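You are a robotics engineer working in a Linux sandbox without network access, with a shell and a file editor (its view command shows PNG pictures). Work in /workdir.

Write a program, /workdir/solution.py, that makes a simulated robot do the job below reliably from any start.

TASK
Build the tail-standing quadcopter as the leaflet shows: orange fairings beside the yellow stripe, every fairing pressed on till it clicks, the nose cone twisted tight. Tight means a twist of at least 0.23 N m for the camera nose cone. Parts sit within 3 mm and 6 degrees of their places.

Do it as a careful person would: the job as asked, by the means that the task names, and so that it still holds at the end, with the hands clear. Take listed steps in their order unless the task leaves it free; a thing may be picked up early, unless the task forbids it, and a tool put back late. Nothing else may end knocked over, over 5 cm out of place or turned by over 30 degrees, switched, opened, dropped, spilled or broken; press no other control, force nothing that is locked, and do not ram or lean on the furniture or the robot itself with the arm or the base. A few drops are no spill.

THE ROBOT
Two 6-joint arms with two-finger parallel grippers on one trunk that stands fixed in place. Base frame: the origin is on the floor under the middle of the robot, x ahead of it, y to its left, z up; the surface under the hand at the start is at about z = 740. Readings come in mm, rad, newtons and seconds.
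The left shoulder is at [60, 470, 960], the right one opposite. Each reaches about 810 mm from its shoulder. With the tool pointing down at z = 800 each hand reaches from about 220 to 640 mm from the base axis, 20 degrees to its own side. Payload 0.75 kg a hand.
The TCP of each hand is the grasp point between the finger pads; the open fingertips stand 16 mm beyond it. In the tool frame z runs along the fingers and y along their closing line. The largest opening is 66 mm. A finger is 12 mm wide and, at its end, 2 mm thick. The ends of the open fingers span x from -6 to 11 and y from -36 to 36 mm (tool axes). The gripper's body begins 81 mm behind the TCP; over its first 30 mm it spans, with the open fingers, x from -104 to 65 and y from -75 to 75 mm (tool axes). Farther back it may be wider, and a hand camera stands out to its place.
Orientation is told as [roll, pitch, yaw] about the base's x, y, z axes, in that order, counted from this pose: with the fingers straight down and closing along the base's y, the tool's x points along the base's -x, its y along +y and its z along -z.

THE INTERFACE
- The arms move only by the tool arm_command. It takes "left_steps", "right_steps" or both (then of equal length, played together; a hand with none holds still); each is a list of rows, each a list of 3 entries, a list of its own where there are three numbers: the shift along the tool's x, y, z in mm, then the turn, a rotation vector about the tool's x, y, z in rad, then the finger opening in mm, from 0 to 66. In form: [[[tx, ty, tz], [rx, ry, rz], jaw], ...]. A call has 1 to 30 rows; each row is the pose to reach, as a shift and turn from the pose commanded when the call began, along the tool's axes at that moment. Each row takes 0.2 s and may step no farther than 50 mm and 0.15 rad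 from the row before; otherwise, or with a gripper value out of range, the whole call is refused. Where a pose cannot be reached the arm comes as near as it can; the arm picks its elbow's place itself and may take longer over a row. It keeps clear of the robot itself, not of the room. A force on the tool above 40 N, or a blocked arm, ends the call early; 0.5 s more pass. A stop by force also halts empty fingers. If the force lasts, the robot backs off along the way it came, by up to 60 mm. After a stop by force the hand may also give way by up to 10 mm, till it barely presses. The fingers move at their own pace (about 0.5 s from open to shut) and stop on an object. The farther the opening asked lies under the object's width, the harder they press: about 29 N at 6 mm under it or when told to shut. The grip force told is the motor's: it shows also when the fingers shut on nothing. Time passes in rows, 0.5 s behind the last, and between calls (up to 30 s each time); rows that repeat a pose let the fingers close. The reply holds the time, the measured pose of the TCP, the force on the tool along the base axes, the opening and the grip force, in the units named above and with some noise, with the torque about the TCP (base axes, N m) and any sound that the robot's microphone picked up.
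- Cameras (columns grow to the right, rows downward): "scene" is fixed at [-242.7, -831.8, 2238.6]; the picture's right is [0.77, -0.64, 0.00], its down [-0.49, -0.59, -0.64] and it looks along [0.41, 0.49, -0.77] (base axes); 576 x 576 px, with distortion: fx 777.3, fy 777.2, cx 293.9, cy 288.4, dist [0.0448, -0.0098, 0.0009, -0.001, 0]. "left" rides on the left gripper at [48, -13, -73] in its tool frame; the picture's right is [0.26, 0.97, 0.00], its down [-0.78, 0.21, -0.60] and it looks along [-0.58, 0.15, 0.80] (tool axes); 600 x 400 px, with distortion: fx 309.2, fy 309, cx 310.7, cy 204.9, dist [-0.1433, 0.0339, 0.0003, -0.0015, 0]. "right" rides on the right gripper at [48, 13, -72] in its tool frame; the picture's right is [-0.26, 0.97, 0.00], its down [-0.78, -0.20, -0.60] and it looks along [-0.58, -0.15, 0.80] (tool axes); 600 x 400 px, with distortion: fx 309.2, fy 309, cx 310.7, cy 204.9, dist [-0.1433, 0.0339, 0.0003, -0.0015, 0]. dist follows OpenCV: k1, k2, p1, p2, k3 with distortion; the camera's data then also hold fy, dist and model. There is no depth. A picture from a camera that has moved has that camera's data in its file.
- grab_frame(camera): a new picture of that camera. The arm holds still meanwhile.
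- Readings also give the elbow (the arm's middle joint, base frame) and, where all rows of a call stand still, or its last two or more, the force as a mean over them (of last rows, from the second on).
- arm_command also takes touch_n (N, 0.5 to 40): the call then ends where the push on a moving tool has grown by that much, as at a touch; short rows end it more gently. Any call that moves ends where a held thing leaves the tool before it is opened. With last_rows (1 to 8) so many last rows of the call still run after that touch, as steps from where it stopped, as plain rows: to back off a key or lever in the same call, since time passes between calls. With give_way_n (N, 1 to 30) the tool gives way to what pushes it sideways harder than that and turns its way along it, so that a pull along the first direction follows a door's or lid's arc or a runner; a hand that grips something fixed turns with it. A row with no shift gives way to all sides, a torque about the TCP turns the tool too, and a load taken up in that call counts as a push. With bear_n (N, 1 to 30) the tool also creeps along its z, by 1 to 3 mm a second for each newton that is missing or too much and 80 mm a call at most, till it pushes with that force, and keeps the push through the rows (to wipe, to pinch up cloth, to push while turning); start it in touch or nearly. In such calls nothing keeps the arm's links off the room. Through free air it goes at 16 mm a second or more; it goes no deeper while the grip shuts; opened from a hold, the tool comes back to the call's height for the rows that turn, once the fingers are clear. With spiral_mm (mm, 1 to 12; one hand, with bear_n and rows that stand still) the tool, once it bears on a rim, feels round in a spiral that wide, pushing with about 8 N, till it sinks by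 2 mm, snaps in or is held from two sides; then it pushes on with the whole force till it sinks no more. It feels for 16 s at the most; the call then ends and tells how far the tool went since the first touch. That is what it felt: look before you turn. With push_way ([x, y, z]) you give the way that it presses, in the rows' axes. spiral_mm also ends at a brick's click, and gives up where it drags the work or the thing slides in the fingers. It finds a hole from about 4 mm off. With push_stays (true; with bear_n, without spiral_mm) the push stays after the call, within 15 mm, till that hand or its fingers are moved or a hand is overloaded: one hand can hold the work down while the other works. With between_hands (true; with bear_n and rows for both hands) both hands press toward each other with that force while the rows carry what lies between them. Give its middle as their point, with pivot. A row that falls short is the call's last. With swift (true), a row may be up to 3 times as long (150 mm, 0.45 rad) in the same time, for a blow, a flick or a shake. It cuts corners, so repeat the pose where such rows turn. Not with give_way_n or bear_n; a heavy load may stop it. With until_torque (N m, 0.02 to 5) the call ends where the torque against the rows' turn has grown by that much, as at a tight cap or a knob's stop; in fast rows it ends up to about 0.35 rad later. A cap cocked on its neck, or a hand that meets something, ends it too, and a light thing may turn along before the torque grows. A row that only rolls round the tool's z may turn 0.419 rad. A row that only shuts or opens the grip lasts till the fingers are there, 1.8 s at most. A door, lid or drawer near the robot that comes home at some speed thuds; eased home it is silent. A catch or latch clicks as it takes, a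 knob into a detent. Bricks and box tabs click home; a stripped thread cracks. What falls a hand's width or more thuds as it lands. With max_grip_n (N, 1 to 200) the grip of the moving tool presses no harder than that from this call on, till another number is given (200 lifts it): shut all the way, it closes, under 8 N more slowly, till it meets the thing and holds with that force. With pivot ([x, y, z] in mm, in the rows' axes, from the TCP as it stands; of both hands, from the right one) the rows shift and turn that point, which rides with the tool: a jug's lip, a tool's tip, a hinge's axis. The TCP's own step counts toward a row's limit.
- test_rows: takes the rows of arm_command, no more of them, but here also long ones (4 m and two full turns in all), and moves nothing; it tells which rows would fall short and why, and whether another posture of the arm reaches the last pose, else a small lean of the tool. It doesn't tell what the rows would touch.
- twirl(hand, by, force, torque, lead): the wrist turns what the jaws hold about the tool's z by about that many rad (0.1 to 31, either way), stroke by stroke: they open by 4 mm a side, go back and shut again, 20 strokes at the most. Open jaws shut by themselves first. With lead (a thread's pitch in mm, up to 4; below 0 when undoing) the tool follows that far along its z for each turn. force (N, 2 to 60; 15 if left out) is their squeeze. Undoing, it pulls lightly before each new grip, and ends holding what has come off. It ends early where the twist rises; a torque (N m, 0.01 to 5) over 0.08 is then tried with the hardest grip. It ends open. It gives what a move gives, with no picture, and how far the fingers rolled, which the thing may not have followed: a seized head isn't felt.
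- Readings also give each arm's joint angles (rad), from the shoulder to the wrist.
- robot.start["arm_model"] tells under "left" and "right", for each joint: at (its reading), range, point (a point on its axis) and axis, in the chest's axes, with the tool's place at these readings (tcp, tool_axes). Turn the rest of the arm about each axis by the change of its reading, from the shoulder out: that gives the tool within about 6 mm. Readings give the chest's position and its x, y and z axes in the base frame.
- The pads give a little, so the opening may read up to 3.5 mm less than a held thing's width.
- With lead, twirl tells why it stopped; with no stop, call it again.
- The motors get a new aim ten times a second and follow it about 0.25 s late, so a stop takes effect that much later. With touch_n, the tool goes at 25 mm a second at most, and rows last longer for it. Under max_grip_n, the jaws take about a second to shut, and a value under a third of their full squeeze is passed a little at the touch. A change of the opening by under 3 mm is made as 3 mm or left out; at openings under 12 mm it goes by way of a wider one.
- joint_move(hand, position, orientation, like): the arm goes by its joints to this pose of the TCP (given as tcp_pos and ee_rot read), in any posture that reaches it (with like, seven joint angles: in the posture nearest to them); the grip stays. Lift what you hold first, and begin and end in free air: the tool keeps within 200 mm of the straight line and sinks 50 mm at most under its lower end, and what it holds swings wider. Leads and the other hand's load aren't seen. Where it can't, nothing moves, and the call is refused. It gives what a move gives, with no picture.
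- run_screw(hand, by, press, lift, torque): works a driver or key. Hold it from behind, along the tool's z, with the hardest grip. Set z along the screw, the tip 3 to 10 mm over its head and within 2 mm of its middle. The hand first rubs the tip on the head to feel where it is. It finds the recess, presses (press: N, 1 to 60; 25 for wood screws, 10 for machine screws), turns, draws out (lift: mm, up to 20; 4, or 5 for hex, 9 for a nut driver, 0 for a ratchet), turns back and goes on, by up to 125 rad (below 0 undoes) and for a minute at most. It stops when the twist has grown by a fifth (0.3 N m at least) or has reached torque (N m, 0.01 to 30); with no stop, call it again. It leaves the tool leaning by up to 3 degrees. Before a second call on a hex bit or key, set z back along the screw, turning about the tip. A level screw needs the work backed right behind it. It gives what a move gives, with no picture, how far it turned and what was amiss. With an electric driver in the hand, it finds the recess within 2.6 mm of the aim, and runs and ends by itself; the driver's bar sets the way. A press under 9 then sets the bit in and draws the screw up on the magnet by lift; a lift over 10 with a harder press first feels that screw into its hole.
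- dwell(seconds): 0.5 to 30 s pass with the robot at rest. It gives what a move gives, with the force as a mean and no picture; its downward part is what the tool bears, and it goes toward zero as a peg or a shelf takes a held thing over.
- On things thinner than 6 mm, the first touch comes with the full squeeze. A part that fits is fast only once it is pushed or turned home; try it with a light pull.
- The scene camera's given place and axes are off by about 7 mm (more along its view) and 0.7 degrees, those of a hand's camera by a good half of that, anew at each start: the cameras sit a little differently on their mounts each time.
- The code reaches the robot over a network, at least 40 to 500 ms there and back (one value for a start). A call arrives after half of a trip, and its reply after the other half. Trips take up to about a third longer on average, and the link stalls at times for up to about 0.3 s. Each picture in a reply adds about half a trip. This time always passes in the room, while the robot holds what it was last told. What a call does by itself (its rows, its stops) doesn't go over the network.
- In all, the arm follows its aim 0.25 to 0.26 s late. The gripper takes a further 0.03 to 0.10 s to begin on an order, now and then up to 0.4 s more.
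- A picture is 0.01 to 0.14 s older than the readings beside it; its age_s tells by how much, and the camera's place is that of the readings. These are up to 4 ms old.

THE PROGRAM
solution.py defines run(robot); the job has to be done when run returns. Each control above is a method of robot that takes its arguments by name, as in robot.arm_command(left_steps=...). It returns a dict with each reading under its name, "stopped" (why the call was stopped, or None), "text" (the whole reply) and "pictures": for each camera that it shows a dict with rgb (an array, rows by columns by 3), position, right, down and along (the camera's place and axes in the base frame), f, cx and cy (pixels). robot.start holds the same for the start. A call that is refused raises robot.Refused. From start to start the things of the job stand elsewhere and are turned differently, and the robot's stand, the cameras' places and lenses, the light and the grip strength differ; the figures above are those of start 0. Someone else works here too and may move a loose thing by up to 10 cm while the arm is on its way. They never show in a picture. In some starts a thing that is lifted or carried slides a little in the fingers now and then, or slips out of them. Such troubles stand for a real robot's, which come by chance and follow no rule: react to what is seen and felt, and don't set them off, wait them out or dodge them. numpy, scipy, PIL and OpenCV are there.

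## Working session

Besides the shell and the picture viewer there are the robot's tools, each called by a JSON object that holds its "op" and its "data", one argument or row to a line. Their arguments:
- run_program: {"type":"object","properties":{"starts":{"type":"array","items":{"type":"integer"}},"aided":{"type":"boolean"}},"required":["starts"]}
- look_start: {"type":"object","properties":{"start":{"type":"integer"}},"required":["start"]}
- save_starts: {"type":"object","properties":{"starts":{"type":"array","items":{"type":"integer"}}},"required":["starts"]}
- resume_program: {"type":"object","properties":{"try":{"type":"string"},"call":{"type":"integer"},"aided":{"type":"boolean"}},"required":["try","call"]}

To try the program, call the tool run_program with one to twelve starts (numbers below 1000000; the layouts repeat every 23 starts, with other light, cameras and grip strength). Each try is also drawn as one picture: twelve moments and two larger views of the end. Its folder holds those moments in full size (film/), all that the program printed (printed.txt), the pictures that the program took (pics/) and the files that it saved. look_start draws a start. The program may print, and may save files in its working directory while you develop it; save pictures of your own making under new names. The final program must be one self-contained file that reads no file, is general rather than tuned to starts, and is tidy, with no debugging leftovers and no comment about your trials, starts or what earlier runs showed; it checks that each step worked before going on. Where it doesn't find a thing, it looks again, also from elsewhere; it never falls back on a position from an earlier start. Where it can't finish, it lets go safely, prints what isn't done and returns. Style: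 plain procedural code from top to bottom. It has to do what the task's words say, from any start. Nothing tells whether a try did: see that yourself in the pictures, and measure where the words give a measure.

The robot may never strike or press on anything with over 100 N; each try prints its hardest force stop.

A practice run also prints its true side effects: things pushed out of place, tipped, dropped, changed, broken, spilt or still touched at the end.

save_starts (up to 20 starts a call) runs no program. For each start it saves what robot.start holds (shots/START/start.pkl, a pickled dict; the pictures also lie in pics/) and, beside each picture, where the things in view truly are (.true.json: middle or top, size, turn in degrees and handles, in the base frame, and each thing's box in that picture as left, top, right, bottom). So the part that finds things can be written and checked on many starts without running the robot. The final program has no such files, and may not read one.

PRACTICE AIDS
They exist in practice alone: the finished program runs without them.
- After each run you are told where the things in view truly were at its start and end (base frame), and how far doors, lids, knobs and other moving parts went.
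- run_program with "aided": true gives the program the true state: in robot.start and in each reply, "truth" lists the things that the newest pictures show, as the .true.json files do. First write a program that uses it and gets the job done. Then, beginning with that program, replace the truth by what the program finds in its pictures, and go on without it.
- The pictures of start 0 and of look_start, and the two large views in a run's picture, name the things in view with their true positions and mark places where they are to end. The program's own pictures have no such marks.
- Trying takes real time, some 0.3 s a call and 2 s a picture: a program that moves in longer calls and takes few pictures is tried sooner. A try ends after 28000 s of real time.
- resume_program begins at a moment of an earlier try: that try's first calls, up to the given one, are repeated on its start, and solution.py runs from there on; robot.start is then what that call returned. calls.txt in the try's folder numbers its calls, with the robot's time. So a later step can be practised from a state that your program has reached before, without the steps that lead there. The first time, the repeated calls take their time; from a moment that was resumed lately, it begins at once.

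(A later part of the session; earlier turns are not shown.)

```bash
cd /workdir && cat src/watch.py
```

```text
# ---------------------------------------------------------------- keeping track of things

def rest_of(thing):
    return max(KINDS[thing['kind']]['rests'], key=lambda rest: rest[2, :3] @ thing['T'][2, :3])


def flattened(thing):
    """A thing's pose, put back on the table's level."""
    level = levelled(thing['T'] @ inv(rest_of(thing)))
    level[2, 3] = world['jig'][2, 3]
    return level @ rest_of(thing)


def motors_on_stand():
    return [thing for thing in things_of('motor') if thing['seat'] and thing['seat'][0] == 'stand']


def fits(fit):
    return fit['share'] > 0.3 and fit['colour'] > 0.4 and fit['share'] + fit['colour'] > 1.05


def recheck(view, thing):
    """Measure a thing on the table anew if the picture is clear enough for that, and forget it if it isn't there."""
    kind, others = thing['kind'], bodies_but(thing)
    pixels, shown = showing(view, KINDS[kind]['shape'], thing['T'], others)
    if shown < (0.6 if kind == 'leaflet' else 0.3) or sharpness(view, thing['T']) < 0.3:
        return
    clear = clarity(view, thing['T'], shown)
    gone = shown > 0.5 and colour_share(view, kind, pixels) < 0.2
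    if clear > 0.6 * min(thing['clarity'], 1.0):
        fit = measure(view, kind, flattened(thing), others)
        note('recheck', kind, gap(fit['T'], thing['T'])[[0, 1, 2, 5]], clear, fit['share'], fit['colour'], shown)
        gone = not fits(fit) and (gone or (clear > 0.3 and (shown > 0.6 or fit['colour'] < 0.3)))
        if fits(fit):
            thing.update(T=fit['T'], view=view, fit=fit, clarity=clear)
            for motor in motors_on_stand() if kind == 'stand' else ():
                motor['T'] = seat_pose(motor['seat'])
    if gone:
        note('gone', kind, thing['T'][:3, 3], clear)
        forget(thing, *(motors_on_stand() if kind == 'stand' else ()))


def reconsider(view, thing):
    """A thing on the table whose edges fit poorly may have fallen over: take the pose that fits clearly better, if there is one."""
    fit = best_guess(view, thing['kind'], bodies_but(thing)) if thing['fit']['share'] < 0.6 else None
    if fit and fit['count'] > 1.25 * thing['fit']['count'] + 10:
        note('reconsidered', thing['kind'], gap(fit['T'], thing['T']))
        thing.update(T=fit['T'], fit=fit)


def lens_roughness(view, T, others):
    """The mean contrast in the picture where the lens of a cone at T would be, or nan where it can't be seen face on."""
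    lens = T @ LENS
    points = apply(lens, [(r * np.cos(a), r * np.sin(a), 0.3) for r in (2, 4, 6) for a in np.arange(12) * np.pi / 6])
    pixels = pixels_of(view, points)
    seen = in_picture(view, pixels) & ~hidden(points, view['T'][:3, 3], others)
    if unit(view['T'][:3, 3] - lens[:3, 3]) @ lens[:3, 2] < 0.45 or seen.mean() < 0.8:
        return np.nan
    step = max(1.0, 0.7 * sharpness(view, lens))
    left, right, up, down = (sample(view['tone'], pixels[None, seen] + step * np.array(way)).mean(2) for way in ((-1, 0), (1, 0), (0, -1), (0, 1)))
    return np.hypot(right - left, down - up).mean()


def face_cone(view, cone):
    """Only its lens, the one rough spot on the smooth dome, tells how the cone is turned. Tells whether it was seen face on."""
    others = bodies_but(cone)
    poses = [turned(cone['T'], angle) for angle in np.arange(48) * np.pi / 24]
    rough = np.array([lens_roughness(view, T, others) for T in poses])
    seen = np.isfinite(rough).sum() > 7 and np.nanmax(rough) > 2.5 * np.nanpercentile(rough, 25)
    note('lens', seen, np.isfinite(rough).sum(), np.nan_to_num(rough).argmax() * 7.5)
    if seen:
        cone['T'] = measure(view, 'cone', poses[np.nanargmax(rough)], others, 0.5, 0.15)['T']
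    elif np.isfinite(rough[0]):
        trials = [measure(view, 'cone', T, others, 0.5, 0.15) for T, value in zip(poses[::2], rough[::2]) if np.isnan(value)]
        cone['T'] = max(trials, key=lambda fit: fit['count'] * (1.4 - 0.4 / max(fit['share'], 0.01)))['T']
    return seen


def measure_seated(view, kind, seat, T, others):
    """The best fit of a part in a seat, at its place or as far above it as it may have stuck."""
    shift, spin = dict(slot=(0.5, 0.025), bay=(0.6, 0.02), nose=(0.8, 0.2), stand=(2.0, 0)).get(seat[0], (1.5, 0))
    best = measure(view, kind, T, others, shift, spin, 1.0)
    for height in np.arange(4, SEATS[seat[0]][0] + 2, 4) if best['share'] < 0.6 else ():
        fit = measure(view, kind, raised(seat_pose(seat), height), others, shift, spin, 2.0)
        if fit['share'] > best['share'] + 0.15 and fit['count'] > best['count']:
            best = fit
    note('seated', kind, seat, gap(best['T'], seat_pose(seat))[[0, 1, 2, 5]], best['share'], best['colour'], best['shown'])
    return best


def least_shown(kind):
    """How much of a seated part must show for it to be judged; motors and the battery are mostly sunk in their seats."""
    return dict(motor=0.15, battery=0.12).get(kind, 0.3)


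def is_home(thing):
    off = gap(thing['T'], seat_pose(thing['seat']))
    return off[2] < 4.5 and abs(off[5]) < 0.08 if thing['kind'] == 'cone' else off[2] < 2


def remeasure(view, thing):
    """Measure a seated part anew. Tells whether it is there, or gives None if the picture can't tell."""
    others = bodies_but(thing)
    if showing(view, KINDS[thing['kind']]['shape'], thing['T'], others)[1] < least_shown(thing['kind']):
        return None
    fit = measure_seated(view, thing['kind'], thing['seat'], thing['T'], others)
    there = fit['share'] > 0.38 and (fits(fit) or fit['share'] > 0.6)
    if there:
        thing.update(T=fit['T'], view=view)
    return there


def remeasure_fuselage(view):
    """The fuselage has a little play in the jig, so its place is taken anew from every close picture."""
    guess = nudged(world['fuselage'], 0.3 * gap(world['jig'] @ pose(R=Rz(world['stripe'])), world['fuselage']))
    top = np.eye(6)
    top[:3, 3:] = np.cross([0, 0, FUSELAGE_TOP], np.eye(3)).T
    spread = top @ np.diag([0.5, 0.5, 0.25, 0.001, 0.001, 0.01]) ** 2 @ top.T
    fit = match([view], FUSELAGE, guess, spread, bodies_but(), (4, 3, 2, 1.5))
    note('fuselage', apply(fit['T'], [0, 0, FUSELAGE_TOP]) - apply(world['jig'], [0, 0, FUSELAGE_TOP]), fit['share'], fit['count'])
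    if fit['share'] > 0.5 and fit['count'] > 60:
        world['fuselage'] = fit['T']


def discover_seated(view, kind, seat):
    """Add the part that the picture shows in a seat that was thought to be empty, if there is one."""
    T, others = seat_pose(seat), bodies_but()
    if sharpness(view, T) > 0.8 and showing(view, KINDS[kind]['shape'], T, others)[1] > 1.6 * least_shown(kind):
        fit = measure_seated(view, kind, seat, T, others)
        if fit['share'] > 0.45 and (kind == 'motor' or fit['colour'] > 0.7):
            thing = add_thing(kind, fit['T'], seat)
            thing['done'] = seat[0] in ('slot', 'ring', 'bay') and is_home(thing)


def observe(view):
    """Bring the list of things up to date with a picture."""
    for thing in sorted(world['things'], key=lambda thing: -sharpness(view, thing['T'])):
        if thing['seat'] is None and (view['camera'] in HANDS or thing['clarity'] < 0.3):
            recheck(view, thing)
    for kind in list(KINDS)[1:]:
        for seat in vacant_seats(kind):
            if missing(kind) and (seat[0] == 'stand' or seat in world['entered']):
                discover_seated(view, kind, seat)
        while missing(kind) and discover(view, kind):
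            pass


def take_turn(hand):
    """Get the other arm out of the way."""
    return park(other(hand))


def outlooks(point, distance, hands, shape=None, T=None, others=()):
    """Postures from which a hand's camera sees a point, or the body around it: the easy and unhindered ones first."""
    solids, found = surroundings(), []
    for hand in hands:
        outward = bearing(point - arms[hand]['shoulder'])
        for swing, dip in itertools.product((0, -0.45, 0.45, -0.9, 0.9), (1.05, 0.85, 0.65, 0.45)):
            tool = viewpoint(hand, point, outward + swing, dip, distance)
            q = joints_for(hand, tool, 598.0)
            if q is not None and tool[2, 3] > world['jig'][2, 3] + 90:
                points = point[None] if shape is None else apply(T, shape['stuffing'][::5])
                blocked = hidden(points, (tool @ camera_mount(hand))[:3, 3], bodies_but() if shape is None else others).mean()
                cost = strain(q) + 3 * crowding(hand, q, 66, solids) + 5 * blocked + (dip - 0.85) ** 2 + 0.3 * swing ** 2
                if cost < np.inf:
                    found.append((cost + 1.0 * (hand != hands[0]), hand, q))
    return [entry[1:] for entry in sorted(found, key=lambda entry: entry[0])]


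def look_from(hand, q):
    """A picture from this posture with the fingers out of the way, or None."""
    if not arms[hand]['held']:
        arms[hand]['jaw'] = 66.0
    return look(hand) if take_turn(hand) and travel(hand, q) else None


def nearest_hands(point):
    return sorted(HANDS, key=lambda hand: np.linalg.norm(point - arms[hand]['shoulder']))


def look_over(point, distance=330.0, choice=0):
    """Look at a place on the table with the nearer hand, and note what is there."""
    found = outlooks(np.array([point[0], point[1], world['jig'][2, 3] + 20]), distance, nearest_hands(np.r_[point[:2], 0]))
    view = look_from(*found[choice % len(found)]) if found else None
    if view:
        observe(view)


def hints(kind):
    """Places at which the scene camera, with both arms out of the way, shows something like a thing of this kind."""
    if not (park('left') and park('right')):
        return []
    view, places = look('scene'), []
    observe(view)
    for _, T in search(view, kind, KINDS[kind]['rests'], bodies_but()) if missing(kind) else ():
        place = apply(T, middle_of(KINDS[kind]['shape']))
        if all(np.linalg.norm(place - known) > 70 for known in places):
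            places.append(place)
    return places[:3]


def seek(kind, near):
    """Look for the missing things of a kind: near a place, where the scene camera hints at them, and then all over the table."""
    places = sorted(itertools.product((350, 530, 700), range(-450, 451, 180)), key=lambda place: np.linalg.norm(near[:2] - place))
    if missing(kind):
        look_over(near, 250.0)
    hinted = hints(kind) if missing(kind) else []
    stops = [(place, 230.0, choice) for choice in (0, 5) for place in hinted] + [(near, 230.0, 5)]
    for stop in stops + [(place, 330.0, 0) for place in places] + [(place, 240.0, 6) for place in places]:
        if missing(kind):
            look_over(*stop)


def inspect(hand, thing, view):
    """The picture in which a seated part is found: this one or, if it leaves doubt, one from a better place. Else None."""
    if remeasure(view, thing):
        return view
    shape = KINDS[thing['kind']]['shape']
    middle = apply(thing['T'], middle_of(shape))
    for hand, q in outlooks(middle, 180.0, (hand, other(hand)), shape, thing['T'], bodies_but(thing))[:7:3]:
        view = look_from(hand, q)
        if view and remeasure(view, thing):
            return view
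    return None


# ---------------------------------------------------------------- getting ready

def find_jig():
    """The jig as the scene camera shows it, with both arms out of the way."""
    for _ in range(3):
        view = look('scene')
        for score, T in search(view, 'jig', KINDS['jig']['rests'], [])[:2]:
            fit = max((measure(view, 'jig', T @ pose(R=Rz(yaw)), (), 5.0, 0.1) for yaw in np.arange(-3, 4) * np.pi / 14),
                      key=lambda fit: fit['count'])
            note('scene jig', fit['T'][:3, 3], bearing(fit['T'][:3, 0]), score, fit['share'])
            if score > 0.4 and fit['share'] > 0.35:
                world['first_jig'] = world['jig'] = pose([*fit['T'][:2, 3], TABLE_HEIGHT], levelled(fit['T'])[:3, :3])
                world['spread'] = np.diag(np.r_[ARM_ERRORS, ARM_ERRORS, 15, 15, 3, 0.06] ** 2)
                observe(view)
                return True
    return False


def stripe_votes(view):
    """For each quarter turn of the fuselage, how well the picture shows the yellow stripe where it would then be."""
    votes = []
    for k in range(4):
        points = apply(world['jig'] @ pose(R=Rz(k * QUARTER_TURN)), [(-28.5, y, z) for y in (-3, 3) for z in range(76, 123, 5)])
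        pixels = pixels_of(view, points)
        seen = pixels[in_picture(view, pixels) & ~hidden(points, view['T'][:3, 3], [(JIG, world['jig'])], 0.4)].round().astype(int)
        votes.append((2 * tints(view)['yellow'][seen[:, 1], seen[:, 0]] - 1).sum())
    return np.array(votes)


def learn_arm(hand):
    """Look at the jig from the postures that tell most about this arm's errors. Gives the votes for the stripe, or None."""
    tried, votes = [], []
    solids = surroundings()
    while len(votes) < 8 and len(tried) < 14:
        target = world['jig'][:3, 3] + [0, 0, 100]
        outward, best = bearing(target - arms[hand]['shoulder']), (-np.inf,)
        choices = ((-0.8, -0.4, 0, 0.4, 0.8), (0.45, 0.7, 0.95), (190, 240), (-1.2, -0.6, 0, 0.6, 1.2))
        for choice in itertools.product(*choices if votes else ((0, -0.3, 0.3), (0.7, 0.9), (240, 290), (0,))):
            tool = viewpoint(hand, target, outward + choice[0], *choice[1:])
            q = joints_for(hand, tool, 595.0)
            if q is not None and choice not in tried and q[4] > 0.25 and tool[2, 3] > target[2] + 75:
                gain = np.linalg.slogdet(jig_spread(hand, q))[1] if votes else 0
                if gain > best[0] and gaps(balls_of(hand, q, 66), solids).min() > 25:
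                    best = gain, choice, q
        if len(best) == 1:
            break
        tried.append(best[1])
        view = look_from(hand, best[2])
        if view and sight_jig(view):
            votes.append(stripe_votes(view))
    return np.sum(votes, 0) if len(votes) >= 5 else None


def get_ready(robot):
    """Find the jig, learn both arms' errors on it, and find the parts. Tells whether the work can begin."""
    begin(robot)
    for hand in HANDS:
        arms[hand]['rest'] = rest_posture(hand, np.array(robot.start['pictures']['scene']['position']))
        drive(hand, [arms[hand]['q'] - [0, 0.15, 0, 0, 0, 0], arms[hand]['rest']])
    if not find_jig():
        return False
    votes = np.zeros(4)
    for hand in HANDS[::-1]:
        seen = learn_arm(hand)
        if seen is None:
            return False
        votes += seen
        side = np.sign(arms[hand]['shoulder'][1])
        for x, y in ((600, 130), (430, 200), (560, 350)):
            look_over((x, side * y))
    note('stripe', votes)
    world['stripe'] = votes.argmax() * QUARTER_TURN
    world['fuselage'] = world['jig'] @ pose(R=Rz(world['stripe']))
    world['ready'] = True
    for kind in list(KINDS)[1:]:
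        seek(kind, (things_of('stand')[0]['T'] if kind == 'motor' and things_of('stand') else world['jig'])[:3, 3])
    return True
```

```bash
cd /workdir && cat src/task.py
```

```text
# ---------------------------------------------------------------- taking and fitting one part

def holding(hand):
    held = arms[hand]['held']
    return bool(held) and 0.6 * held['grasp']['width'] < arms[hand]['width'] < held['grasp']['width'] + 4


def slid_poses(view, shape, grip, others):
    """The few best fitting poses, in the tool's frame, that a part may have slid to between the fingers."""
    shifts = np.array([(x, 0, z) for x in range(-18, 19) for z in range(-18, 19)])
    trials = []
    for tilt in np.arange(-0.9, 0.91, 0.05):
        T = pose(TIP, Ry(tilt)) @ pose(-TIP) @ grip
        _, points, _, normals = visible_edges(view, shape, T, [(shape, T)] + others)
        if len(points) > 20:
            every = len(points) // 120 + 1
            score = edge_score(view, pixels_of(view, apply(T, points[::every]) + shifts[:, None]), normals[::every], 2.0)
            trials.append((score.max(), pose(shifts[score.argmax()]) @ T))
    return [T for _, T in sorted(trials, key=lambda trial: -trial[0])[:8]]


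def regard_held(hand):
    """Measure how the held part sits in the fingers. Gives the picture."""
    view, thing, tool = look(hand), arms[hand]['held'], tool_pose(hand)
    shape, grip = KINDS[thing['kind']]['shape'], thing['grip']
    local = dict(view, T=inv(tool) @ view['T'])
    others = [(body, inv(tool) @ T) for body, T in bodies_but(thing)]
    lever = np.eye(6)
    lever[:3, 3:] = np.cross(TIP - grip[:3, 3], np.eye(3)).T
    spread = lever @ np.diag([1.5, 0.6, 1.5, 0.015, 0.05, 0.015]) ** 2 @ lever.T
    best = match([local], shape, grip, spread, others, (9, 7, 5, 4, 3, 2, 1.5))
    if best['share'] < 0.85 * thing['clear']:
        slid = [match([local], shape, start, spread, others, (6, 4, 3, 2, 1.5)) for start in slid_poses(local, shape, grip, others)]
        best = max([best] + [fit for fit in slid if fit['count'] > 1.2 * best['count'] + 10], key=lambda fit: fit['count'] * fit['share'])
    note('held', thing['kind'], gap(inv(grip) @ best['T'], pose()), best['share'], best['count'])
    if best['share'] > 0.3:
        thing.update(grip=best['T'], T=tool @ best['T'], clear=best['share'])
    return view


def withdraw(hand):
    start = tool_pose(hand)
    for _ in range(2):
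        if glide(hand, backed(start, LOOK_BACK), 15.0):
            break


def let_go(hand, opening):
    """Open the fingers and draw them back."""
    relax(hand)
    arms[hand]['held'] = None
    set_jaw(hand, opening)
    withdraw(hand)


def give_up_lost(hand):
    """The part has left the fingers: get clear and look for it."""
    thing, spot = arms[hand]['held'], tool_pose(hand)[:3, 3]
    note('LOST', thing['kind'], spot)
    let_go(hand, thing['grasp']['openings'][1])
    forget(thing)
    observe(look(hand))
    seek(thing['kind'], spot)


def sighted(hand, thing):
    """Take a picture of the thing that the hand is about to grip. Tells whether it was measured in it."""
    view = look(hand)
    thing['clarity'] = 0.0
    if thing['seat'] is None or thing['seat'][0] == 'stand':
        observe(view)
    if not any(thing is known for known in world['things']):
        return False
    if thing['seat'] and remeasure(view, thing) is False and not thing['done']:
        forget(thing)
        return False
    if thing['seat'] is None and thing.get('view') is view:
        reconsider(view, thing)
    if thing['kind'] == 'cone' and not thing['done'] and not is_lying(thing['T']):
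        face_cone(view, thing)
    return thing.get('view') is view


def grasp_pose(thing, grasp):
    return (levelled(thing['T']) if thing['seat'] else thing['T']) @ grasp['T']


def approach(hand, thing, grasp, opening):
    """Bring the open fingers around a part, looking at it twice on the way. Tells whether they got there."""
    planned = thing['T']
    q = joints_for(hand, backed(grasp_pose(thing, grasp), LOOK_BACK), 603.0)
    arms[hand]['jaw'] = 66.0
    if q is None or not (take_turn(hand) and travel(hand, q)):
        return False
    for distance in (40, 0):
        if not sighted(hand, thing):
            note('not sighted', thing['kind'])
            break
        goal, moved = grasp_pose(thing, grasp), gap(thing['T'], planned)
        cost = station_cost(hand, goal, 8, opening, grasp['width'], surroundings(thing), slack=1.5)
        if np.linalg.norm(moved[:3]) > 25 or np.linalg.norm(moved[3:]) > 0.35 or cost == np.inf:
            note('replan', thing['kind'], moved, cost)
            break
        arms[hand]['jaw'] = opening
        if not glide(hand, backed(goal, distance) if distance else raised(goal, 5)):
            break
        if not distance and hover(hand, goal, TIP, lambda miss, k: np.abs(miss).max() < 1.1 + 0.2 * k, 5, 5.0):
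            return True
    withdraw(hand)
    return False


def squeezed(grip, kind, point):
    """A part's pose in the tool's frame after the shutting fingers have centred it and squared its flat faces."""
    if kind in ('wing', 'battery'):
        face = grip[:3, np.abs(grip[1, :2]).argmax()]
        grip = pose(TIP, turn(np.cross(face * np.sign(face[1]), [0, 1, 0]))) @ pose(-TIP) @ grip
    return pose((0, -apply(grip, point)[1], 0)) @ grip


def pick(move):
    """Grip a part and lift it clear. Tells whether it is held."""
    hand, thing, grasp = move['hand'], move['thing'], move['grasp']
    depth = depth_of(thing)
    if not approach(hand, thing, grasp, move['opening']):
        return False
    grip = squeezed(inv(tool_pose(hand)) @ thing['T'], thing['kind'], grasp['point'])
    set_jaw(hand, 0)
    note('gripped', thing['kind'], hand, arms[hand]['width'], world['reply'][hand + '_grasp_force'])
    if abs(arms[hand]['width'] - grasp['width']) > 4:
        let_go(hand, move['opening'])
        observe(look(hand))
        return False
    thing.update(grasp=grasp, grip=grip, seat=('hand', hand), clear=0.7, done=False)
    arms[hand]['held'] = thing
    glide(hand, raised(tool_pose(hand), depth + 16), 5.0)
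    return holding(hand)


def tool_for(hand, seat, spin, height):
    """The tool pose that puts the held part at a height above its place in a seat, turned about its own axis by spin."""
    return raised(seat_pose(seat) @ pose(R=Rz(spin)), height) @ inv(arms[hand]['held']['grip'])


def foot_of(hand):
    thing = arms[hand]['held']
    return apply(tool_pose(hand) @ thing['grip'], FEET[thing['kind']])


def foot_offset(hand, seat):
    """From the place of the held part's foot in the seat to where it is."""
    return foot_of(hand) - apply(seat_pose(seat), FEET[arms[hand]['held']['kind']])


def regard_seat(hand, seat):
    """Measure the held part and, in the same picture, what it is to go into. Gives the picture."""
    view = regard_held(hand)
    if seat[0] in ('slot', 'bay', 'nose'):
        remeasure_fuselage(view)
    elif seat[0] in BEARERS:
        remeasure(view, bearer_of(seat))
    else:
        observe(view)
    return view


def station_for(hand, seat, solids):
    """Cost, turn and opening for placing the held part as it now sits in the fingers."""
    thing, (rim, _, free) = arms[hand]['held'], SEATS[seat[0]]
    grasp = dict(thing['grasp'], T=inv(thing['grip']))
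    return best_station(hand, thing['kind'], raised(seat_pose(seat), free), grasp, rim - free + 6, solids, 0.3, 0.7)


def placeable(hand, seat, spin, opening):
    thing, (rim, _, free) = arms[hand]['held'], SEATS[seat[0]]
    solids = surroundings(thing)
    if seat[0] == 'table' and gaps(balls_in(KINDS[thing['kind']]['shape'], seat_pose(seat)), solids).min() < 10:
        return False
    return station_cost(hand, tool_for(hand, seat, spin, free), rim - free + 3, opening, arms[hand]['width'], solids, slack=2.0) < np.inf


def come_over(hand, seat):
    """Carry the held part to where the camera sees it over a seat. Gives the turn and the opening for placing it, or None."""
    for _ in range(3):
        cost, spin, opening = station_for(hand, seat, surroundings(arms[hand]['held']))
        if cost == np.inf:
            note('no station')
            return None
        q = joints_for(hand, within_reach(hand, backed(tool_for(hand, seat, spin, SEATS[seat[0]][0] + 12), 45)), 603.0)
        if q is None or not travel(hand, q) or not holding(hand):
            return None
        view, bearer = regard_seat(hand, seat), bearer_of(seat)
        doubted = seat[0] == 'cap' and bearer.get('view') is not view
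        if doubted and inspect(hand, bearer, view) is None:
            note('NO BEARER')
            forget(bearer)
        if not seat_exists(seat):
            return None
        if doubted and not travel(hand, q):
            return None
        if placeable(hand, seat, spin, opening):
            return spin, opening
        note('not placeable')
    return None


def descend(hand, seat, height, step):
    """Lower the held part step by step to a height above its place. Gives how far it lags if it is held up, else 0."""
    expected = foot_offset(hand, seat)[2]
    while foot_offset(hand, seat)[2] > height + 0.7:
        depth = min(step, foot_offset(hand, seat)[2] - height + 1)
        expected -= depth
        if not ease(hand, (0, 0, -depth)):
            break
        if foot_offset(hand, seat)[2] - expected > 4.5:
            return foot_offset(hand, seat)[2] - expected
    return 0.0


def lined_up(miss, tries):
    """Whether a foot that hovers over a seat is well aimed at it, or has dipped into it already."""
    return miss[2] < -5 or (np.hypot(*miss[:2]) < 0.45 + 0.06 * tries and miss[2] < 3)


def enter(hand, seat, spin, opening):
    """Bring the held part's foot into the mouth of a seat, trying around if it lands on the rim. Tells whether it is in."""
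    thing = arms[hand]['held']
    rim, inside, _ = SEATS[seat[0]]
    spot = 0
    world['entered'].add(seat)
    for _ in range(10):
        aside = 0.5 * np.sqrt(spot) * np.array([np.cos(2.4 * spot), np.sin(2.4 * spot), 0])
        goal = pose(aside) @ tool_for(hand, seat, spin, rim + 3)
        if glide(hand, raised(goal, 9)) and hover(hand, goal, apply(thing['grip'], FEET[thing['kind']]), lined_up, 8):
            descend(hand, seat, inside - 1, 8.0)
        if not holding(hand):
            return False
        regard_seat(hand, seat)
        if not seat_exists(seat):
            return False
        miss = foot_offset(hand, seat)
        note('probe', seat, spot, miss @ seat_pose(seat)[:3, :3], world['reply'][hand + '_wrist_force'])
        if miss[2] < inside and np.hypot(*miss[:2]) < (5 if seat[0] in ('ring', 'stand') else 3):
            return True
        spot += np.hypot(*(miss - aside)[:2]) < 0.9
        glide(hand, raised(tool_pose(hand), rim + 4 - miss[2]), 4.0)
        if not placeable(hand, seat, spin, opening):
            note('not placeable')
            break
    return False


def centre_ring(hand, k):
    """A wing has play in its slot, and a motor passes between the jig's posts only with the ring brought to their middle."""
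    across = world['jig'][:3, :3] @ Rz(world['stripe'] + DIAGONALS[k])[:, 1]
    for _ in range(6):
        off = (foot_of(hand) - world['jig'][:3, 3]) @ across
        note('ring off', off)
        if abs(off) < 1.3 or not ease(hand, -np.clip(off, -3, 3) * across):
            break
        regard_held(hand)


def lead_down(hand, seat, opening):
    """Lead the part on down, a wing or the battery as far as the fingers have good room. Tells whether it may be let go."""
    arm, free = arms[hand], SEATS[seat[0]][2]
    solids, home = surroundings(arm['held']), raised(tool_pose(hand), -foot_offset(hand, seat)[2])
    height = free
    if seat[0] in ('slot', 'bay'):
        limit = station_cost(hand, raised(home, free), 0, opening, arm['width'], solids) + 0.5
        while height > 4 and station_cost(hand, raised(home, height - 8), 0, opening, arm['width'], solids) < limit:
            height -= 4
    for _ in range(3):
        if seat[0] == 'ring':
            centre_ring(hand, seat[1])
        lag = descend(hand, seat, height, 12.0)
        if foot_offset(hand, seat)[2] < free + 2.5:
            return True
        note('held up', foot_offset(hand, seat), lag)
        if not (lag and holding(hand) and ease(hand, (0, 0, lag))):
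            break
    return False


def has_snapped():
    return 'snap' in world['heard'] or 'click' in world['heard']


def press(hand):
    """Push the held fairing down, ever harder, till it is heard to snap on. Tells whether it did."""
    base, point = arms[hand]['aim'].copy(), arms[hand]['held']['grip'][:3, 3]
    for force in (12, 18, 23, 28, 32):
        if has_snapped() or not bear(hand, force, point, base):
            break
        note('press', force, world['heard'][:30], world['reply'][hand + '_wrist_force'])
    relax(hand)
    return has_snapped()


def set_down(hand, seat, spin, opening):
    """Stand or lay the held part on the table and look how it came to rest."""
    thing = arms[hand]['held']
    if not (glide(hand, tool_for(hand, seat, spin, 15)) and glide(hand, tool_for(hand, seat, spin, 4), 3.0)
            and ease(hand, (0, 0, -foot_offset(hand, seat)[2] - 2))):
        return False
    thing.update(T=tool_pose(hand) @ thing['grip'] @ pose(R=Rz(-spin)), seat=None)
    thing['T'] = flattened(thing)
    let_go(hand, opening)
    observe(look(hand))
    return True


def fit_in(hand, seat, spin, opening):
    """Put the held part into a seat, let go and check that it is home."""
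    thing = arms[hand]['held']
    world['heard'] = ''
    if not (enter(hand, seat, spin, opening) and lead_down(hand, seat, opening) and (seat[0] != 'cap' or press(hand))):
        if holding(hand) and seat_exists(seat):
            glide(hand, raised(tool_pose(hand), SEATS[seat[0]][0] + 10 - foot_offset(hand, seat)[2]), 4.0)
        return False
    note('release', seat, foot_offset(hand, seat))
    thing.update(T=raised(seat_pose(seat) @ pose(R=Rz(spin)), 3 * (seat[0] == 'nose')), seat=seat)
    let_go(hand, opening)
    view = inspect(hand, thing, look(hand))
    if view and thing['kind'] == 'cone':
        face_cone(view, thing)
    thing['done'] = seat[0] == 'cap' or is_home(thing)
    if view is None and seat[0] != 'cap':
        forget(thing)
    note('fitted', seat, view is not None, thing['done'], gap(thing['T'], seat_pose(seat)))
    return True


def place(hand, seat):
    """Carry the held part to a seat and leave it there. Tells whether it was let go."""
    station = come_over(hand, seat)
    return station is not None and (set_down if seat[0] == 'table' else fit_in)(hand, seat, *station)


def set_aside(hand):
    """Put the held part in the nearest free place: upright or, failing that, as it hangs in the fingers."""
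    thing, tool = arms[hand]['held'], tool_pose(hand)
    solids, best = surroundings(thing), (np.inf, None)
    for rest in (None, resting(KINDS[thing['kind']]['shape'], (tool @ thing['grip'])[2, :3])):
        for stop, cost in stopovers(thing['kind'], rest, solids):
            cost += np.linalg.norm((seat_pose(stop) - tool)[:3, 3]) / 300
            if cost < best[0]:
                best = min(best, (cost + station_for(hand, stop, solids)[0], stop), key=lambda entry: entry[0])
        if best[1]:
            note('set aside', best[1], best[0])
            place(hand, best[1])
            return


def carry_out(move):
    """Make one move. Whatever goes wrong, the hand ends empty and the list of things is up to date."""
    hand, thing = move['hand'], move['thing']
    note('MOVE', thing['kind'], hand, move['seat'], move['cost'], np.degrees(np.arccos(-move['grasp']['T'][2, 2])), thing['T'][:3, 3])
    if not (pick(move) and place(hand, move['seat'])):
        thing['misses'].append(move['hold'])
    for _ in range(3):
        if holding(hand):
            set_aside(hand)
    if arms[hand]['held']:
        give_up_lost(hand)


# ---------------------------------------------------------------- twisting the nose cone

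TIGHT_TWIST, SURE_TWIST, THREAD_DROP, CONE_WIDTH = 0.45, 0.72, 2.0, 54.5


def plan_stroke(cone):
    """The hand, first grasp and length of the best clockwise stroke that the cone can be given."""
    solids, step, best = surroundings(cone), np.pi / 36, (-np.inf, None)
    for hand, lean in itertools.product(HANDS, (33, 40, 46, 52)):
        start = bearing(cone['T'][:3, 3] - arms[hand]['shoulder']) - bearing(cone['T'][:3, 0]) + 14 * step
        grasps = pinch((0, 0, 19), start - np.arange(29) * step, [lean], CONE_WIDTH, (66, 66))
        costs = [station_cost(hand, grasp_pose(cone, grasp), 10, 66, CONE_WIDTH, solids) for grasp in grasps]
        for first, count in itertools.product(range(17), range(4, 13)):
            worth = 0.5 * count - max(costs[first:first + count + 1])
            if worth > best[0]:
                best = worth, (hand, grasps[first], count * step)
    return best[1]


def stroke(hand, cone, length):
    """Shut the fingers on the cone and turn it clockwise till it resists. Gives the greatest twist that was felt."""
    set_jaw(hand, 0)
    start, axis, twist = tool_pose(hand), cone['T'][:3, 3], 0.0
    angles = np.arange(0.04, length, 0.04)
    path = [joints_for(hand, pose(axis - [0, 0, THREAD_DROP * angle], Rz(-angle)) @ pose(-axis) @ start, 604.5) for angle in angles]
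    aims = aims_for(hand, list(itertools.takewhile(lambda q: q is not None, path)), arms[hand]['q'])
    while aims and twist < SURE_TWIST and abs(arms[hand]['width'] - CONE_WIDTH) < 4:
        count = 1 if twist > TIGHT_TWIST else 2
        if not play(hand, aims[:count], hold=2):
            break
        aims, twist = aims[count:], max(twist, world['reply'][hand + '_moment'][2])
        note('twist', np.degrees(gap(tool_pose(hand), start)[5]), world['reply'][hand + '_moment'][2], world['heard'][:30])
    cone['T'] = turned(cone['T'], gap(tool_pose(hand), start)[5])
    let_go(hand, 66)
    return twist


def tighten(cone):
    """Twist the cone stroke by stroke till it stops against a twist well over the one that is asked. Tells whether it did."""
    for _ in range(8):
        plan = plan_stroke(cone)
        if plan is None:
            return False
        hand, grasp, length = plan
        if approach(hand, cone, grasp, 66):
            before = cone['T']
            twist = stroke(hand, cone, length)
            if inspect(hand, cone, look(hand)) is None:
                return False
            note('stroke', hand, twist, np.degrees(bearing((inv(world['fuselage']) @ cone['T'])[:3, 0])), cone['T'][2, 3] - world['jig'][2, 3])
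            if twist > SURE_TWIST or (twist > TIGHT_TWIST and abs(gap(cone['T'], before)[5]) < 0.1):
                return True
    return False


# ---------------------------------------------------------------- the job

MOST_MISSES = 8


def daring(plan, *things):
    """The move that a plan gives with the usual room around the hand or, failing that, with less."""
    for slack in (0.0, 1.2, 2.4, 4.0):
        world['slack'] = slack
        move = plan(*things)
        if move:
            return move
    world['slack'] = 0.0
    return None


def make_room():
    """Before anything is built, set the parts in the open that the quadcopter would shut in."""
    for _ in range(8):
        world['slack'] = 0.0
        thing = shut_in_part()
        move = thing and daring(plan_clearing, thing)
        if not move:
            return
        carry_out(move)


def open_steps():
    return [(kind, seat) for kind, seat in steps() if not (thing_at(*seat) and thing_at(*seat)['done'])]


def plan_filling(things, seat):
    kind = things[0]['kind']
    placing = placings(kind, seat, holds_for(kind, False), surroundings(thing_at(*seat)), 0.3)
    return placing and (plan_move(things, seat, placing) or plan_clearing(things[0]))


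def plan_step(kind, seat):
    """The next move toward filling a seat, or None. Parts that have fallen over are stood up first."""
    for thing in loose_parts():
        move = is_lying(thing['T']) and len(thing['misses']) < MOST_MISSES and daring(plan_clearing, thing)
        if move:
            return move
    earlier = [seat for _, seat in steps()[:steps().index((kind, seat))]]
    spare = [thing for thing in things_of(kind) if thing['seat'] not in earlier and not is_lying(thing['T'])]
    spare = [thing for thing in spare if thing['seat'] == seat] or spare
    spare = [thing for thing in spare if len(thing['misses']) < MOST_MISSES]
    near = [thing for thing in loose_parts() if np.linalg.norm((thing['T'] - seat_pose(seat))[:2, 3]) < 150]
    return spare and (daring(plan_filling, spare, seat) or cheapest_move(map(plan_clearing, near)))


def advance(kind, seat):
    """Make one move toward filling a seat. Tells whether there is hope for it."""
    move = plan_step(kind, seat)
    if move:
        carry_out(move)
        return True
    lacking = missing(kind)
    seek(kind, world['jig'][:3, 3])
    return missing(kind) < lacking


def build():
    """Do the leaflet's steps in their order. Gives a list of what isn't done."""
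    make_room()
    for _ in range(70):
        if not (open_steps() and advance(*open_steps()[0])):
            break
        stage()
    if open_steps():
        return ['%s in %s %d' % (kind, *seat) for kind, seat in open_steps()]
    return [] if tighten(thing_at('nose', 0)) else ['twisting the nose cone tight']
```

```bash
cd /workdir && cat src/head.py src/parts.py src/find.py
```

```text
import itertools

import cv2
import numpy as np
from scipy.spatial import ConvexHull
from scipy.spatial.distance import cdist
from scipy.spatial.transform import Rotation



# ---------------------------------------------------------------- the parts, in mm

FUSELAGE_TOP, SHOULDER_RING, SLOT_FLOOR, BAY_FLOOR, RAIL_PLACE = 137.0, 131.0, 66.0, 81.0, 17.88
RING_PLACE, RING_HEIGHT, FLANGE_TOP, MOTOR_FOOT = 72.1, 11.9, 5.37, -22.4
STAND_HEIGHT, STAND_SEATS = 38.0, (-81, -27, 27, 81)
DIAGONALS = np.pi / 4 + np.arange(4) * np.pi / 2
LENS = pose((-19.9, 0, 62.35), Ry(-1.19))


def fuselage_shape():
    """The origin is on the table under its axis and the stripe faces -x."""
    shape = new_shape()
    add_hull(shape, [(26 * np.cos(a), 26 * np.sin(a), z) for a in np.arange(8) * np.pi / 4 for z in (6, 66)])
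    add_lathe(shape, [(27.9, 66.2), (27.9, SHOULDER_RING)])
    add_lathe(shape, [(24.63, SHOULDER_RING), (24.63, FUSELAGE_TOP)])
    neck, head = 2.85, 5.89
    mouth, flank = np.sqrt(24.63 ** 2 - neck ** 2), np.sqrt(27.9 ** 2 - neck ** 2)
    half_slot = [(mouth, neck), (22.43, neck), (22.43, head), (17.6, head)]
    for angle in DIAGONALS:
        T = pose(R=Rz(angle))
        add_lines(shape, [(x, y, FUSELAGE_TOP) for x, y in half_slot] + [(x, -y, FUSELAGE_TOP) for x, y in half_slot[::-1]], T, step=1.2)
        add_lines(shape, [(14.05, -14.05, FUSELAGE_TOP), (14.05, 14.05, FUSELAGE_TOP)], T)
        for side in (-1, 1):
            add_lines(shape, [(flank, neck * side, SHOULDER_RING), (flank, neck * side, SLOT_FLOOR + 1)], T)
        for radius, z in ((24.63, FUSELAGE_TOP), (27.9, SHOULDER_RING)):
            add_arc(shape, radius, z, T, np.arcsin(neck / radius), np.pi / 2 - np.arcsin(neck / radius))
    add_lines(shape, [(-27.44, y, z) for y, z in ((-6.44, 71.1), (6.44, 71.1), (6.44, 126.6), (-6.44, 126.6))], closed=True)
    return shape


def jig_shape():
    """The fuselage with the plate and the posts around it."""
    shape = fuselage_shape()
    add_arc(shape, 106.95, 6.1, step=4)
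    add_hull(shape, [(106 * np.cos(a), 106 * np.sin(a), z) for a in np.arange(20) * np.pi / 10 for z in (0, 6)])
    for angle in DIAGONALS:
        for side in (-1, 1):
            add_box(shape, (84.23, 95.67), sorted((13.04 * side, 18.52 * side)), (6.1, 65.5), pose(R=Rz(angle)), 2.5, foot=False)
        add_arc(shape, 1.48, 8.1, pose(Rz(angle - np.pi / 4) @ [91.85, 0, 0]))
    return shape


def wing_shape():
    """The origin is under the back of the rail and x runs toward the ring."""
    shape = new_shape()
    head, neck, height = 5.58, 2.63, 64.0
    half_rail = [(10.63, neck), (4.26, neck), (4.26, head), (0, head)]
    add_lines(shape, [(x, y, height) for x, y in half_rail] + [(x, -y, height) for x, y in half_rail[::-1]], step=1.2)
    for x, y in itertools.product((0, 4.26), (-head, head)):
        add_lines(shape, [(x, y, 4), (x, y, height)])
    toe = [(x, y, 0) for x in (0.85, 3.4) for y in (-3.35, 3.35)]
    add_lines(shape, [(0, -head, 4), toe[0], toe[1], (0, head, 4)], step=1.2)
    add_hull(shape, toe + list(itertools.product((0, 4.26), (-head, head), (4, height))))
    add_hull(shape, list(itertools.product((4.26, 10.63), (-neck, neck), (0, height))))
    a = np.arange(128) * np.pi / 64
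    up, across = np.cos(a), np.sin(a) * (1 - 0.06 * np.cos(a) + 0.46 * np.cos(a) ** 2)
    root = np.c_[10.63 + 0 * a, 6.41 * across, 32.2 * (1 + up)]
    tip = np.c_[53.82 + 0 * a, 6.0 * across, 17.3 * (1 + up)]
    add_loft(shape, root, tip)
    add_lines(shape, root[::2], closed=True, step=9)
    add_lines(shape, tip[::3], closed=True, step=9)
    T = pose((RING_PLACE, 0, 0))
    add_lathe(shape, [(17.48, 0), (17.48, RING_HEIGHT)], T)
    for radius, z in ((17.48, 0), (17.48, RING_HEIGHT), (11.77, RING_HEIGHT)):
        add_arc(shape, radius, z, T)
    return shape


def bullet_shape(radius, shoulder, height):
    shape = new_shape()
    a = np.linspace(0, np.pi / 2, 14)[:-1]
    add_lathe(shape, [(radius, 0)] + list(zip(radius * np.cos(a) ** 1.1, shoulder + (height - shoulder) * np.sin(a))) + [(0.01, height)])
    add_arc(shape, radius, 0)
    return shape


def cone_shape():
    """The lens looks toward -x."""
    shape = bullet_shape(27.7, 30.7, 76.1)
    add_arc(shape, 7.72, 0, LENS)
    add_arc(shape, 4.73, 0, LENS)
    add_lathe(shape, [(7.72, -4), (7.72, 0)], LENS)
    return shape


def battery_shape():
    shape = new_shape()
    add_box(shape, (-13.65, 13.65), (-13.65, 13.65), (0, 73.6))
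    add_lines(shape, [(-13.65, -13.65, 6.2), (13.65, -13.65, 6.2), (13.65, 13.65, 6.2), (-13.65, 13.65, 6.2)], closed=True)
    return shape


def motor_shape():
    """The origin is in the plane on which the flange rests."""
    shape = new_shape()
    add_lathe(shape, [(14.2, 0), (14.2, 4.57), (13.4, FLANGE_TOP)])
    add_lathe(shape, [(6.98, FLANGE_TOP), (6.98, 17.0), (6.18, 17.8)])
    for radius, z in ((14.2, 0), (14.2, 4.57), (6.98, FLANGE_TOP), (6.98, 17.0)):
        add_arc(shape, radius, z)
    add_lathe(shape, [(11.0, MOTOR_FOOT), (11.0, 0)])
    add_lathe(shape, [(2.5, -31), (2.5, MOTOR_FOOT)])
    add_arc(shape, 11.0, MOTOR_FOOT)
    add_arc(shape, 11.0, -14.06)
    return shape


def stand_shape():
    shape = new_shape()
    add_box(shape, (-109.8, 109.8), (-23.9, 23.9), (33, STAND_HEIGHT), step=3)
    for ends in ((-109.6, -102), (102, 109.6)):
        add_box(shape, ends, (-30, 30), (0, 33), step=3)
    return shape


def leaflet_shape():
    """The origin is under the middle of the sheet's lower edge, and the sheet leans back toward x."""
    shape = new_shape()
    sheet = [(0, -210, 1), (0, 210, 1), (139, 210, 264), (139, -210, 264)]
    add_lines(shape, sheet, closed=True, step=6)
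    add_hull(shape, sheet + [(x + 4, y, z - 1) for x, y, z in sheet])
    add_hull(shape, [(x, y, z) for y in (-150, 150) for x, z in ((6, 0), (193, 0), (100, 175))])
    return shape


FUSELAGE, JIG, WING = fuselage_shape(), jig_shape(), wing_shape()
FAIRING, CONE, BATTERY, MOTOR = bullet_shape(17.55, 19.7, 42.0), cone_shape(), battery_shape(), motor_shape()
STAND, LEAFLET = stand_shape(), leaflet_shape()


# ---------------------------------------------------------------- finding things by colour and outline

def corners_of(shape):
    return np.vstack([hull[3] for hull in shape['hulls']])


def resting(shape, up):
    """The pose in which a body rests on the table, with its middle over the origin and this direction of its own upward."""
    up = unit(np.array(up, float))
    across = unit(np.cross(up, [1e-6, 0, 1]))
    R = np.array([np.cross(across, up), across, up])
    return pose([*-(R @ middle_of(shape))[:2], -(corners_of(shape) @ up).min()], R)


def is_lying(T):
    return T[2, 2] < 0.7


def stuffing_of(shape):
    """Points spread evenly through the inside of a body."""
    corners = corners_of(shape)
    points = np.random.default_rng(0).uniform(corners.min(0), corners.max(0), (20000, 3))
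    inside = [(points @ planes[:, :3].T + planes[:, 3]).max(1) < -1 for planes, _, _, _ in shape['hulls']]
    return points[np.any(inside, 0)][:200]


def kind_of(shape, tint, count, period, span, standing, *fallen):
    """period is the turn after which it looks the same (0: any), and span the range of turns in which its outline is sought.
    standing lists its upright pose on the table, and fallen the directions of its own that point up when it has fallen over."""
    shape['stuffing'] = stuffing_of(shape)
    return dict(shape=shape, tint=tint, count=count, period=period, span=span, rests=standing + [resting(shape, up) for up in fallen])


FULL, QUARTER_TURN = 2 * np.pi, np.pi / 2
KINDS = dict(
    jig=kind_of(JIG, 'solid', 1, FULL, 0, [pose()]),
    leaflet=kind_of(LEAFLET, 'solid', 1, FULL, 1.4, [pose((-70, 0, 0))]),
    stand=kind_of(STAND, 'white', 1, np.pi, np.pi, [pose()]),
    battery=kind_of(BATTERY, 'blue', 1, QUARTER_TURN, QUARTER_TURN, [pose()], (1, 0, 0)),
    orange=kind_of(FAIRING, 'orange', 2, 0, 0, [pose()], (1, 0, 0)),
    cone=kind_of(CONE, 'dark', 1, FULL, 0, [pose()], (1, 0, 0)),
    white=kind_of(FAIRING, 'white', 2, 0, 0, [pose()], (1, 0, 0)),
    wing=kind_of(WING, 'dark', 4, FULL, FULL, [pose((-45, 0, 0))], (0.169, 1, 0), (0.169, -1, 0)),
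    motor=kind_of(MOTOR, 'solid', 4, 0, 0, [], (1, 0, 0.143)))
TABLE_X, TABLE_Y = (240, 900), (-640, 560)
WORK_SPACE = new_shape()
add_hull(WORK_SPACE, list(itertools.product(TABLE_X, TABLE_Y, (0, 80))))


def table_grid(step):
    return np.array([(x, y, world['jig'][2, 3]) for x in np.arange(*TABLE_X, step) for y in np.arange(*TABLE_Y, step)])


def above(value, level, width):
    return np.clip((value - level) / width + 0.5, 0, 1)


def tints(view):
    """For each colour that matters, how well every pixel has it; colours are judged against that of the table."""
    if 'tints' not in view:
        level = np.log(view['tone'] + 4)
        points = table_grid(15)
        points = points[in_picture(view, pixels_of(view, points)) & ~hidden(points, view['T'][:3, 3], bodies_but(), 2.0)]
        table = sample(level, pixels_of(view, points)[None])[0] if len(points) else np.zeros((0, 3))
        table = table[table[:, 0] - table[:, 2] < -0.12]
        colours = world.setdefault(('table', view['camera']), [])
        if len(table) >= (200 if colours else 20):
            colours.append(np.median(table, 0))
        level -= np.median(colours or [np.log([85, 100, 112])], 0).astype(np.float32)
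        light, warmth = level.mean(2), level[..., 0] - level[..., 2]
        lime = level[..., 1] - (level[..., 0] + level[..., 2]) / 2
        dark = above(warmth - 3 * lime - 0.15 * light, 0.24, 0.16) * above(-light, 0.2, 0.2)
        dark *= above(-warmth, -0.36, 0.12) * above(warmth, -0.2, 0.15)
        white = above(warmth, 0.17, 0.12) * above(-warmth, -0.7, 0.2) * above(light + 4 * lime, -0.65, 0.3)
        view['tints'] = dict(dark=dark, white=white, solid=np.maximum(dark, above(warmth, 0.14, 0.12)),
                             orange=above(warmth, 0.9, 0.3), blue=above(-warmth, 0.2, 0.15),
                             yellow=above(warmth, 0.9, 0.3) * above(lime, 0.12, 0.1))
    return view['tints']


def things_of(*kinds):
    return [thing for thing in world['things'] if thing['kind'] in kinds]


def thing_at(*seat):
    return next((thing for thing in world['things'] if thing['seat'] == seat), None)


def add_thing(kind, T, seat=None):
    """seat is None on the table, misses lists the holds with which a move failed, done tells that it is fitted for good,
    and clarity is that of the picture in which it was last measured."""
    world['things'].append(dict(kind=kind, T=T, seat=seat, misses=[], done=False, clarity=0.0))
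    return world['things'][-1]


def forget(*gone):
    world['things'] = [thing for thing in world['things'] if not any(thing is lost for lost in gone)]


def missing(kind):
    return KINDS[kind]['count'] - len(things_of(kind))


def bodies_but(*left_out):
    """The jig and all known things, each as (shape, pose)."""
    things = [thing for thing in world['things'] if not any(thing is gone for gone in left_out)]
    return [(JIG, world['jig'])] + [(KINDS[thing['kind']]['shape'], thing['T']) for thing in things]


def on_level(view, pixel, height):
    """The point at this height that a pixel shows."""
    eye, ray = view['T'][:3, 3], view['T'][:3, :3] @ rays_of(view['lens'], pixel)[0]
    return eye + ray * (height - eye[2]) / min(ray[2], -1e-3)


def colour_maps(view, kind, others):
    """What each pixel is worth inside a thing's outline, and what it costs just outside."""
    free = view['free'] & (cv2.dilate(cover(view, others), np.ones((3, 3), np.uint8)) == 0)
    if view['camera'] == 'scene':
        free &= cover(view, [(WORK_SPACE, pose((0, 0, world['jig'][2, 3])))]) > 0
    tint = tints(view)[KINDS[kind]['tint']] * free
    return np.dstack([2 * tint - free, tint]).astype(np.float32)


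def slide(view, shape, poses, maps, reach, size=16):
    """Slide each pose across the table by up to reach mm. Gives the best fit of an outline to the colours, and its pose."""
    middle = apply(poses[0], middle_of(shape))
    centre = pixels_of(view, middle)
    shapes = [outlines(view, shape, T) for T in poses]
    if not all(shapes):
        return -1.0, poses[0]
    zoom = size / max(np.abs(polygon - centre).max() for polygons in shapes for polygon in polygons)
    half, rim = size + size // 8, np.ones((size // 4 + 1,) * 2, np.uint8)
    steps = int(reach * zoom * view['lens']['f'] / apply(inv(view['T']), middle)[2] + 0.7)
    patch = cv2.warpAffine(maps, np.c_[zoom * np.eye(2), half + steps - zoom * centre], (2 * (half + steps) + 1,) * 2)
    gain, loss = cv2.split(patch)
    best = (-np.inf,)
    for T, polygons in zip(poses, shapes):
        inside = filled([(polygon - centre) * zoom + half for polygon in polygons], (2 * half + 1,) * 2).astype(np.float32)
        around = cv2.dilate(inside, rim) - inside
        score = (cv2.matchTemplate(gain, inside / inside.sum(), cv2.TM_CCORR)
                 - cv2.matchTemplate(loss, around / around.sum(), cv2.TM_CCORR))
        if score.max() > best[0]:
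            best = score.max(), T, np.array(np.unravel_index(score.argmax(), score.shape))[::-1] - steps
    return best[0], pose(on_level(view, centre + best[2] / zoom, middle[2]) - middle) @ best[1]


def search(view, kind, rests, others):
    """Poses on the table at which the picture may show a thing of this kind beside the other bodies, with their scores."""
    shape = KINDS[kind]['shape']
    maps = colour_maps(view, kind, others)
    middle, extent = middle_of(shape), max(hull[2] for hull in shape['hulls'])
    step = max(60.0, 0.6 * extent)
    seen = cv2.integral(maps[..., 1])
    found = []
    for rest in rests:
        span = FULL if is_lying(rest) else KINDS[kind]['span']
        yaws = np.arange(-span / 2, span / 2 + 0.01, np.pi / 9)
        for cell in table_grid(step):
            X = apply(inv(view['T']), cell + [0, 0, apply(rest, middle)[2]])
            if X[2] < max(50.0, 0.7 * np.hypot(X[0], X[1])):
                continue
            scale, centre = view['lens']['f'] / X[2], project(view['lens'], X)
            (u0, v0), (u1, v1) = np.clip([centre - 0.6 * step * scale, centre + 0.6 * step * scale], 0, maps.shape[1::-1]).astype(int)
            if seen[v1, u1] + seen[v0, u0] - seen[v0, u1] - seen[v1, u0] < 0.3 * (min(extent, 0.6 * step) * scale) ** 2:
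                continue
            score, T = slide(view, shape, [pose(cell, Rz(yaw)) @ rest for yaw in yaws], maps, 0.6 * step)
            for fine in (0.15, 0.06):
                if score > 0.1:
                    spins = [0] if len(yaws) == 1 else fine * np.array([0, -1, 1, -2, 2])
                    score, T = slide(view, shape, [turned(T, spin, middle) for spin in spins], maps, 0.3 * extent, 32)
            x, y, _ = apply(T, middle)
            if score > 0.2 and TABLE_X[0] < x < TABLE_X[1] and TABLE_Y[0] < y < TABLE_Y[1]:
                found.append((score, T))
    best = []
    for score, T in sorted(found, key=lambda entry: -entry[0]):
        if all(np.abs(gap(T, better) / [4, 4, 4, 0.1, 0.1, 0.1]).max() > 1 for _, better in best):
            best.append((score, T))
    return best[:8 * len(rests)]


def sharpness(view, T):
    """Pixels to the millimetre at a pose."""
    return view['lens']['f'] / np.linalg.norm(T[:3, 3] - view['T'][:3, 3])


def showing(view, shape, T, others):
    """The pixels at which points spread through a body show, and what share of those points they are."""
    points = apply(T, shape['stuffing'])
    X = apply(inv(view['T']), points)
    pixels = project(view['lens'], X)
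    seen = np.flatnonzero((X[:, 2] > 0.6 * np.hypot(X[:, 0], X[:, 1])) & in_picture(view, pixels, 1))
    seen = seen[~hidden(points[seen], view['T'][:3, 3], others, 0.5)]
    return pixels[seen].round().astype(int), len(seen) / len(points)


def clarity(view, T, shown):
    """How well a picture tells a thing's place on the table: from near, from above and unhidden."""
    return sharpness(view, T) * unit(view['T'][:3, 3] - T[:3, 3])[2] * shown


def colour_share(view, kind, pixels):
    return tints(view)[KINDS[kind]['tint']][pixels[:, 1], pixels[:, 0]].mean() if len(pixels) else 0.0


def measure(view, kind, T, others, shift=4.0, spin=0.1, rise=0.7):
    """Lay a resting thing's edges on the picture. Adds how much of it shows, and how much of that has its colour."""
    shape = KINDS[kind]['shape']
    spread = np.diag([shift, shift, rise, 0.002, 0.002, spin if KINDS[kind]['period'] or is_lying(T) else 1e-4]) ** 2
    far = np.clip((1.5 * max(shift, rise) + 1) * sharpness(view, T), 2.5, 9)
    fit = match([view], shape, T, spread, others, np.geomspace(far, 1.5, 5))
    pixels, fit['shown'] = showing(view, shape, fit['T'], others)
    fit['colour'] = colour_share(view, kind, pixels)
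    return fit


def best_guess(view, kind, others):
    """The best fit of a thing of this kind on the table beside the other bodies, or None. Only close pictures show fallen things."""
    close = view['camera'] in HANDS and world['ready']
    best = None
    for score, T in search(view, kind, [rest for rest in KINDS[kind]['rests'] if close or not is_lying(rest)], others):
        if not is_lying(T) or clarity(view, T, 1.0) > 0.5:
            fit = measure(view, kind, T, others, 10.0 if kind == 'leaflet' else 4.0)
            fit['worth'] = score + fit['share'] * min(1, 0.5 + fit['shown']) - 0.15 * (is_lying(T) and kind != 'motor')
            sound = fit['share'] > 0.45 and fit['colour'] > 0.55 and fit['worth'] > (best['worth'] if best else 0.85)
            if sound and gaps(balls_in(KINDS[kind]['shape'], fit['T']), solids_of(others)).min() > -7:
                best = fit
    return best


def discover(view, kind):
    """Add the thing of this kind that the picture shows best among those not yet known. Tells whether there is one."""
    fit = best_guess(view, kind, bodies_but())
    if fit:
        add_thing(kind, fit['T']).update(view=view, fit=fit, clarity=0.5 * clarity(view, fit['T'], fit['shown']))
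        note('found', view['camera'], kind, fit['T'][:3, 3], fit['T'][:3, 2], fit['worth'], fit['share'])
    return fit is not None
```

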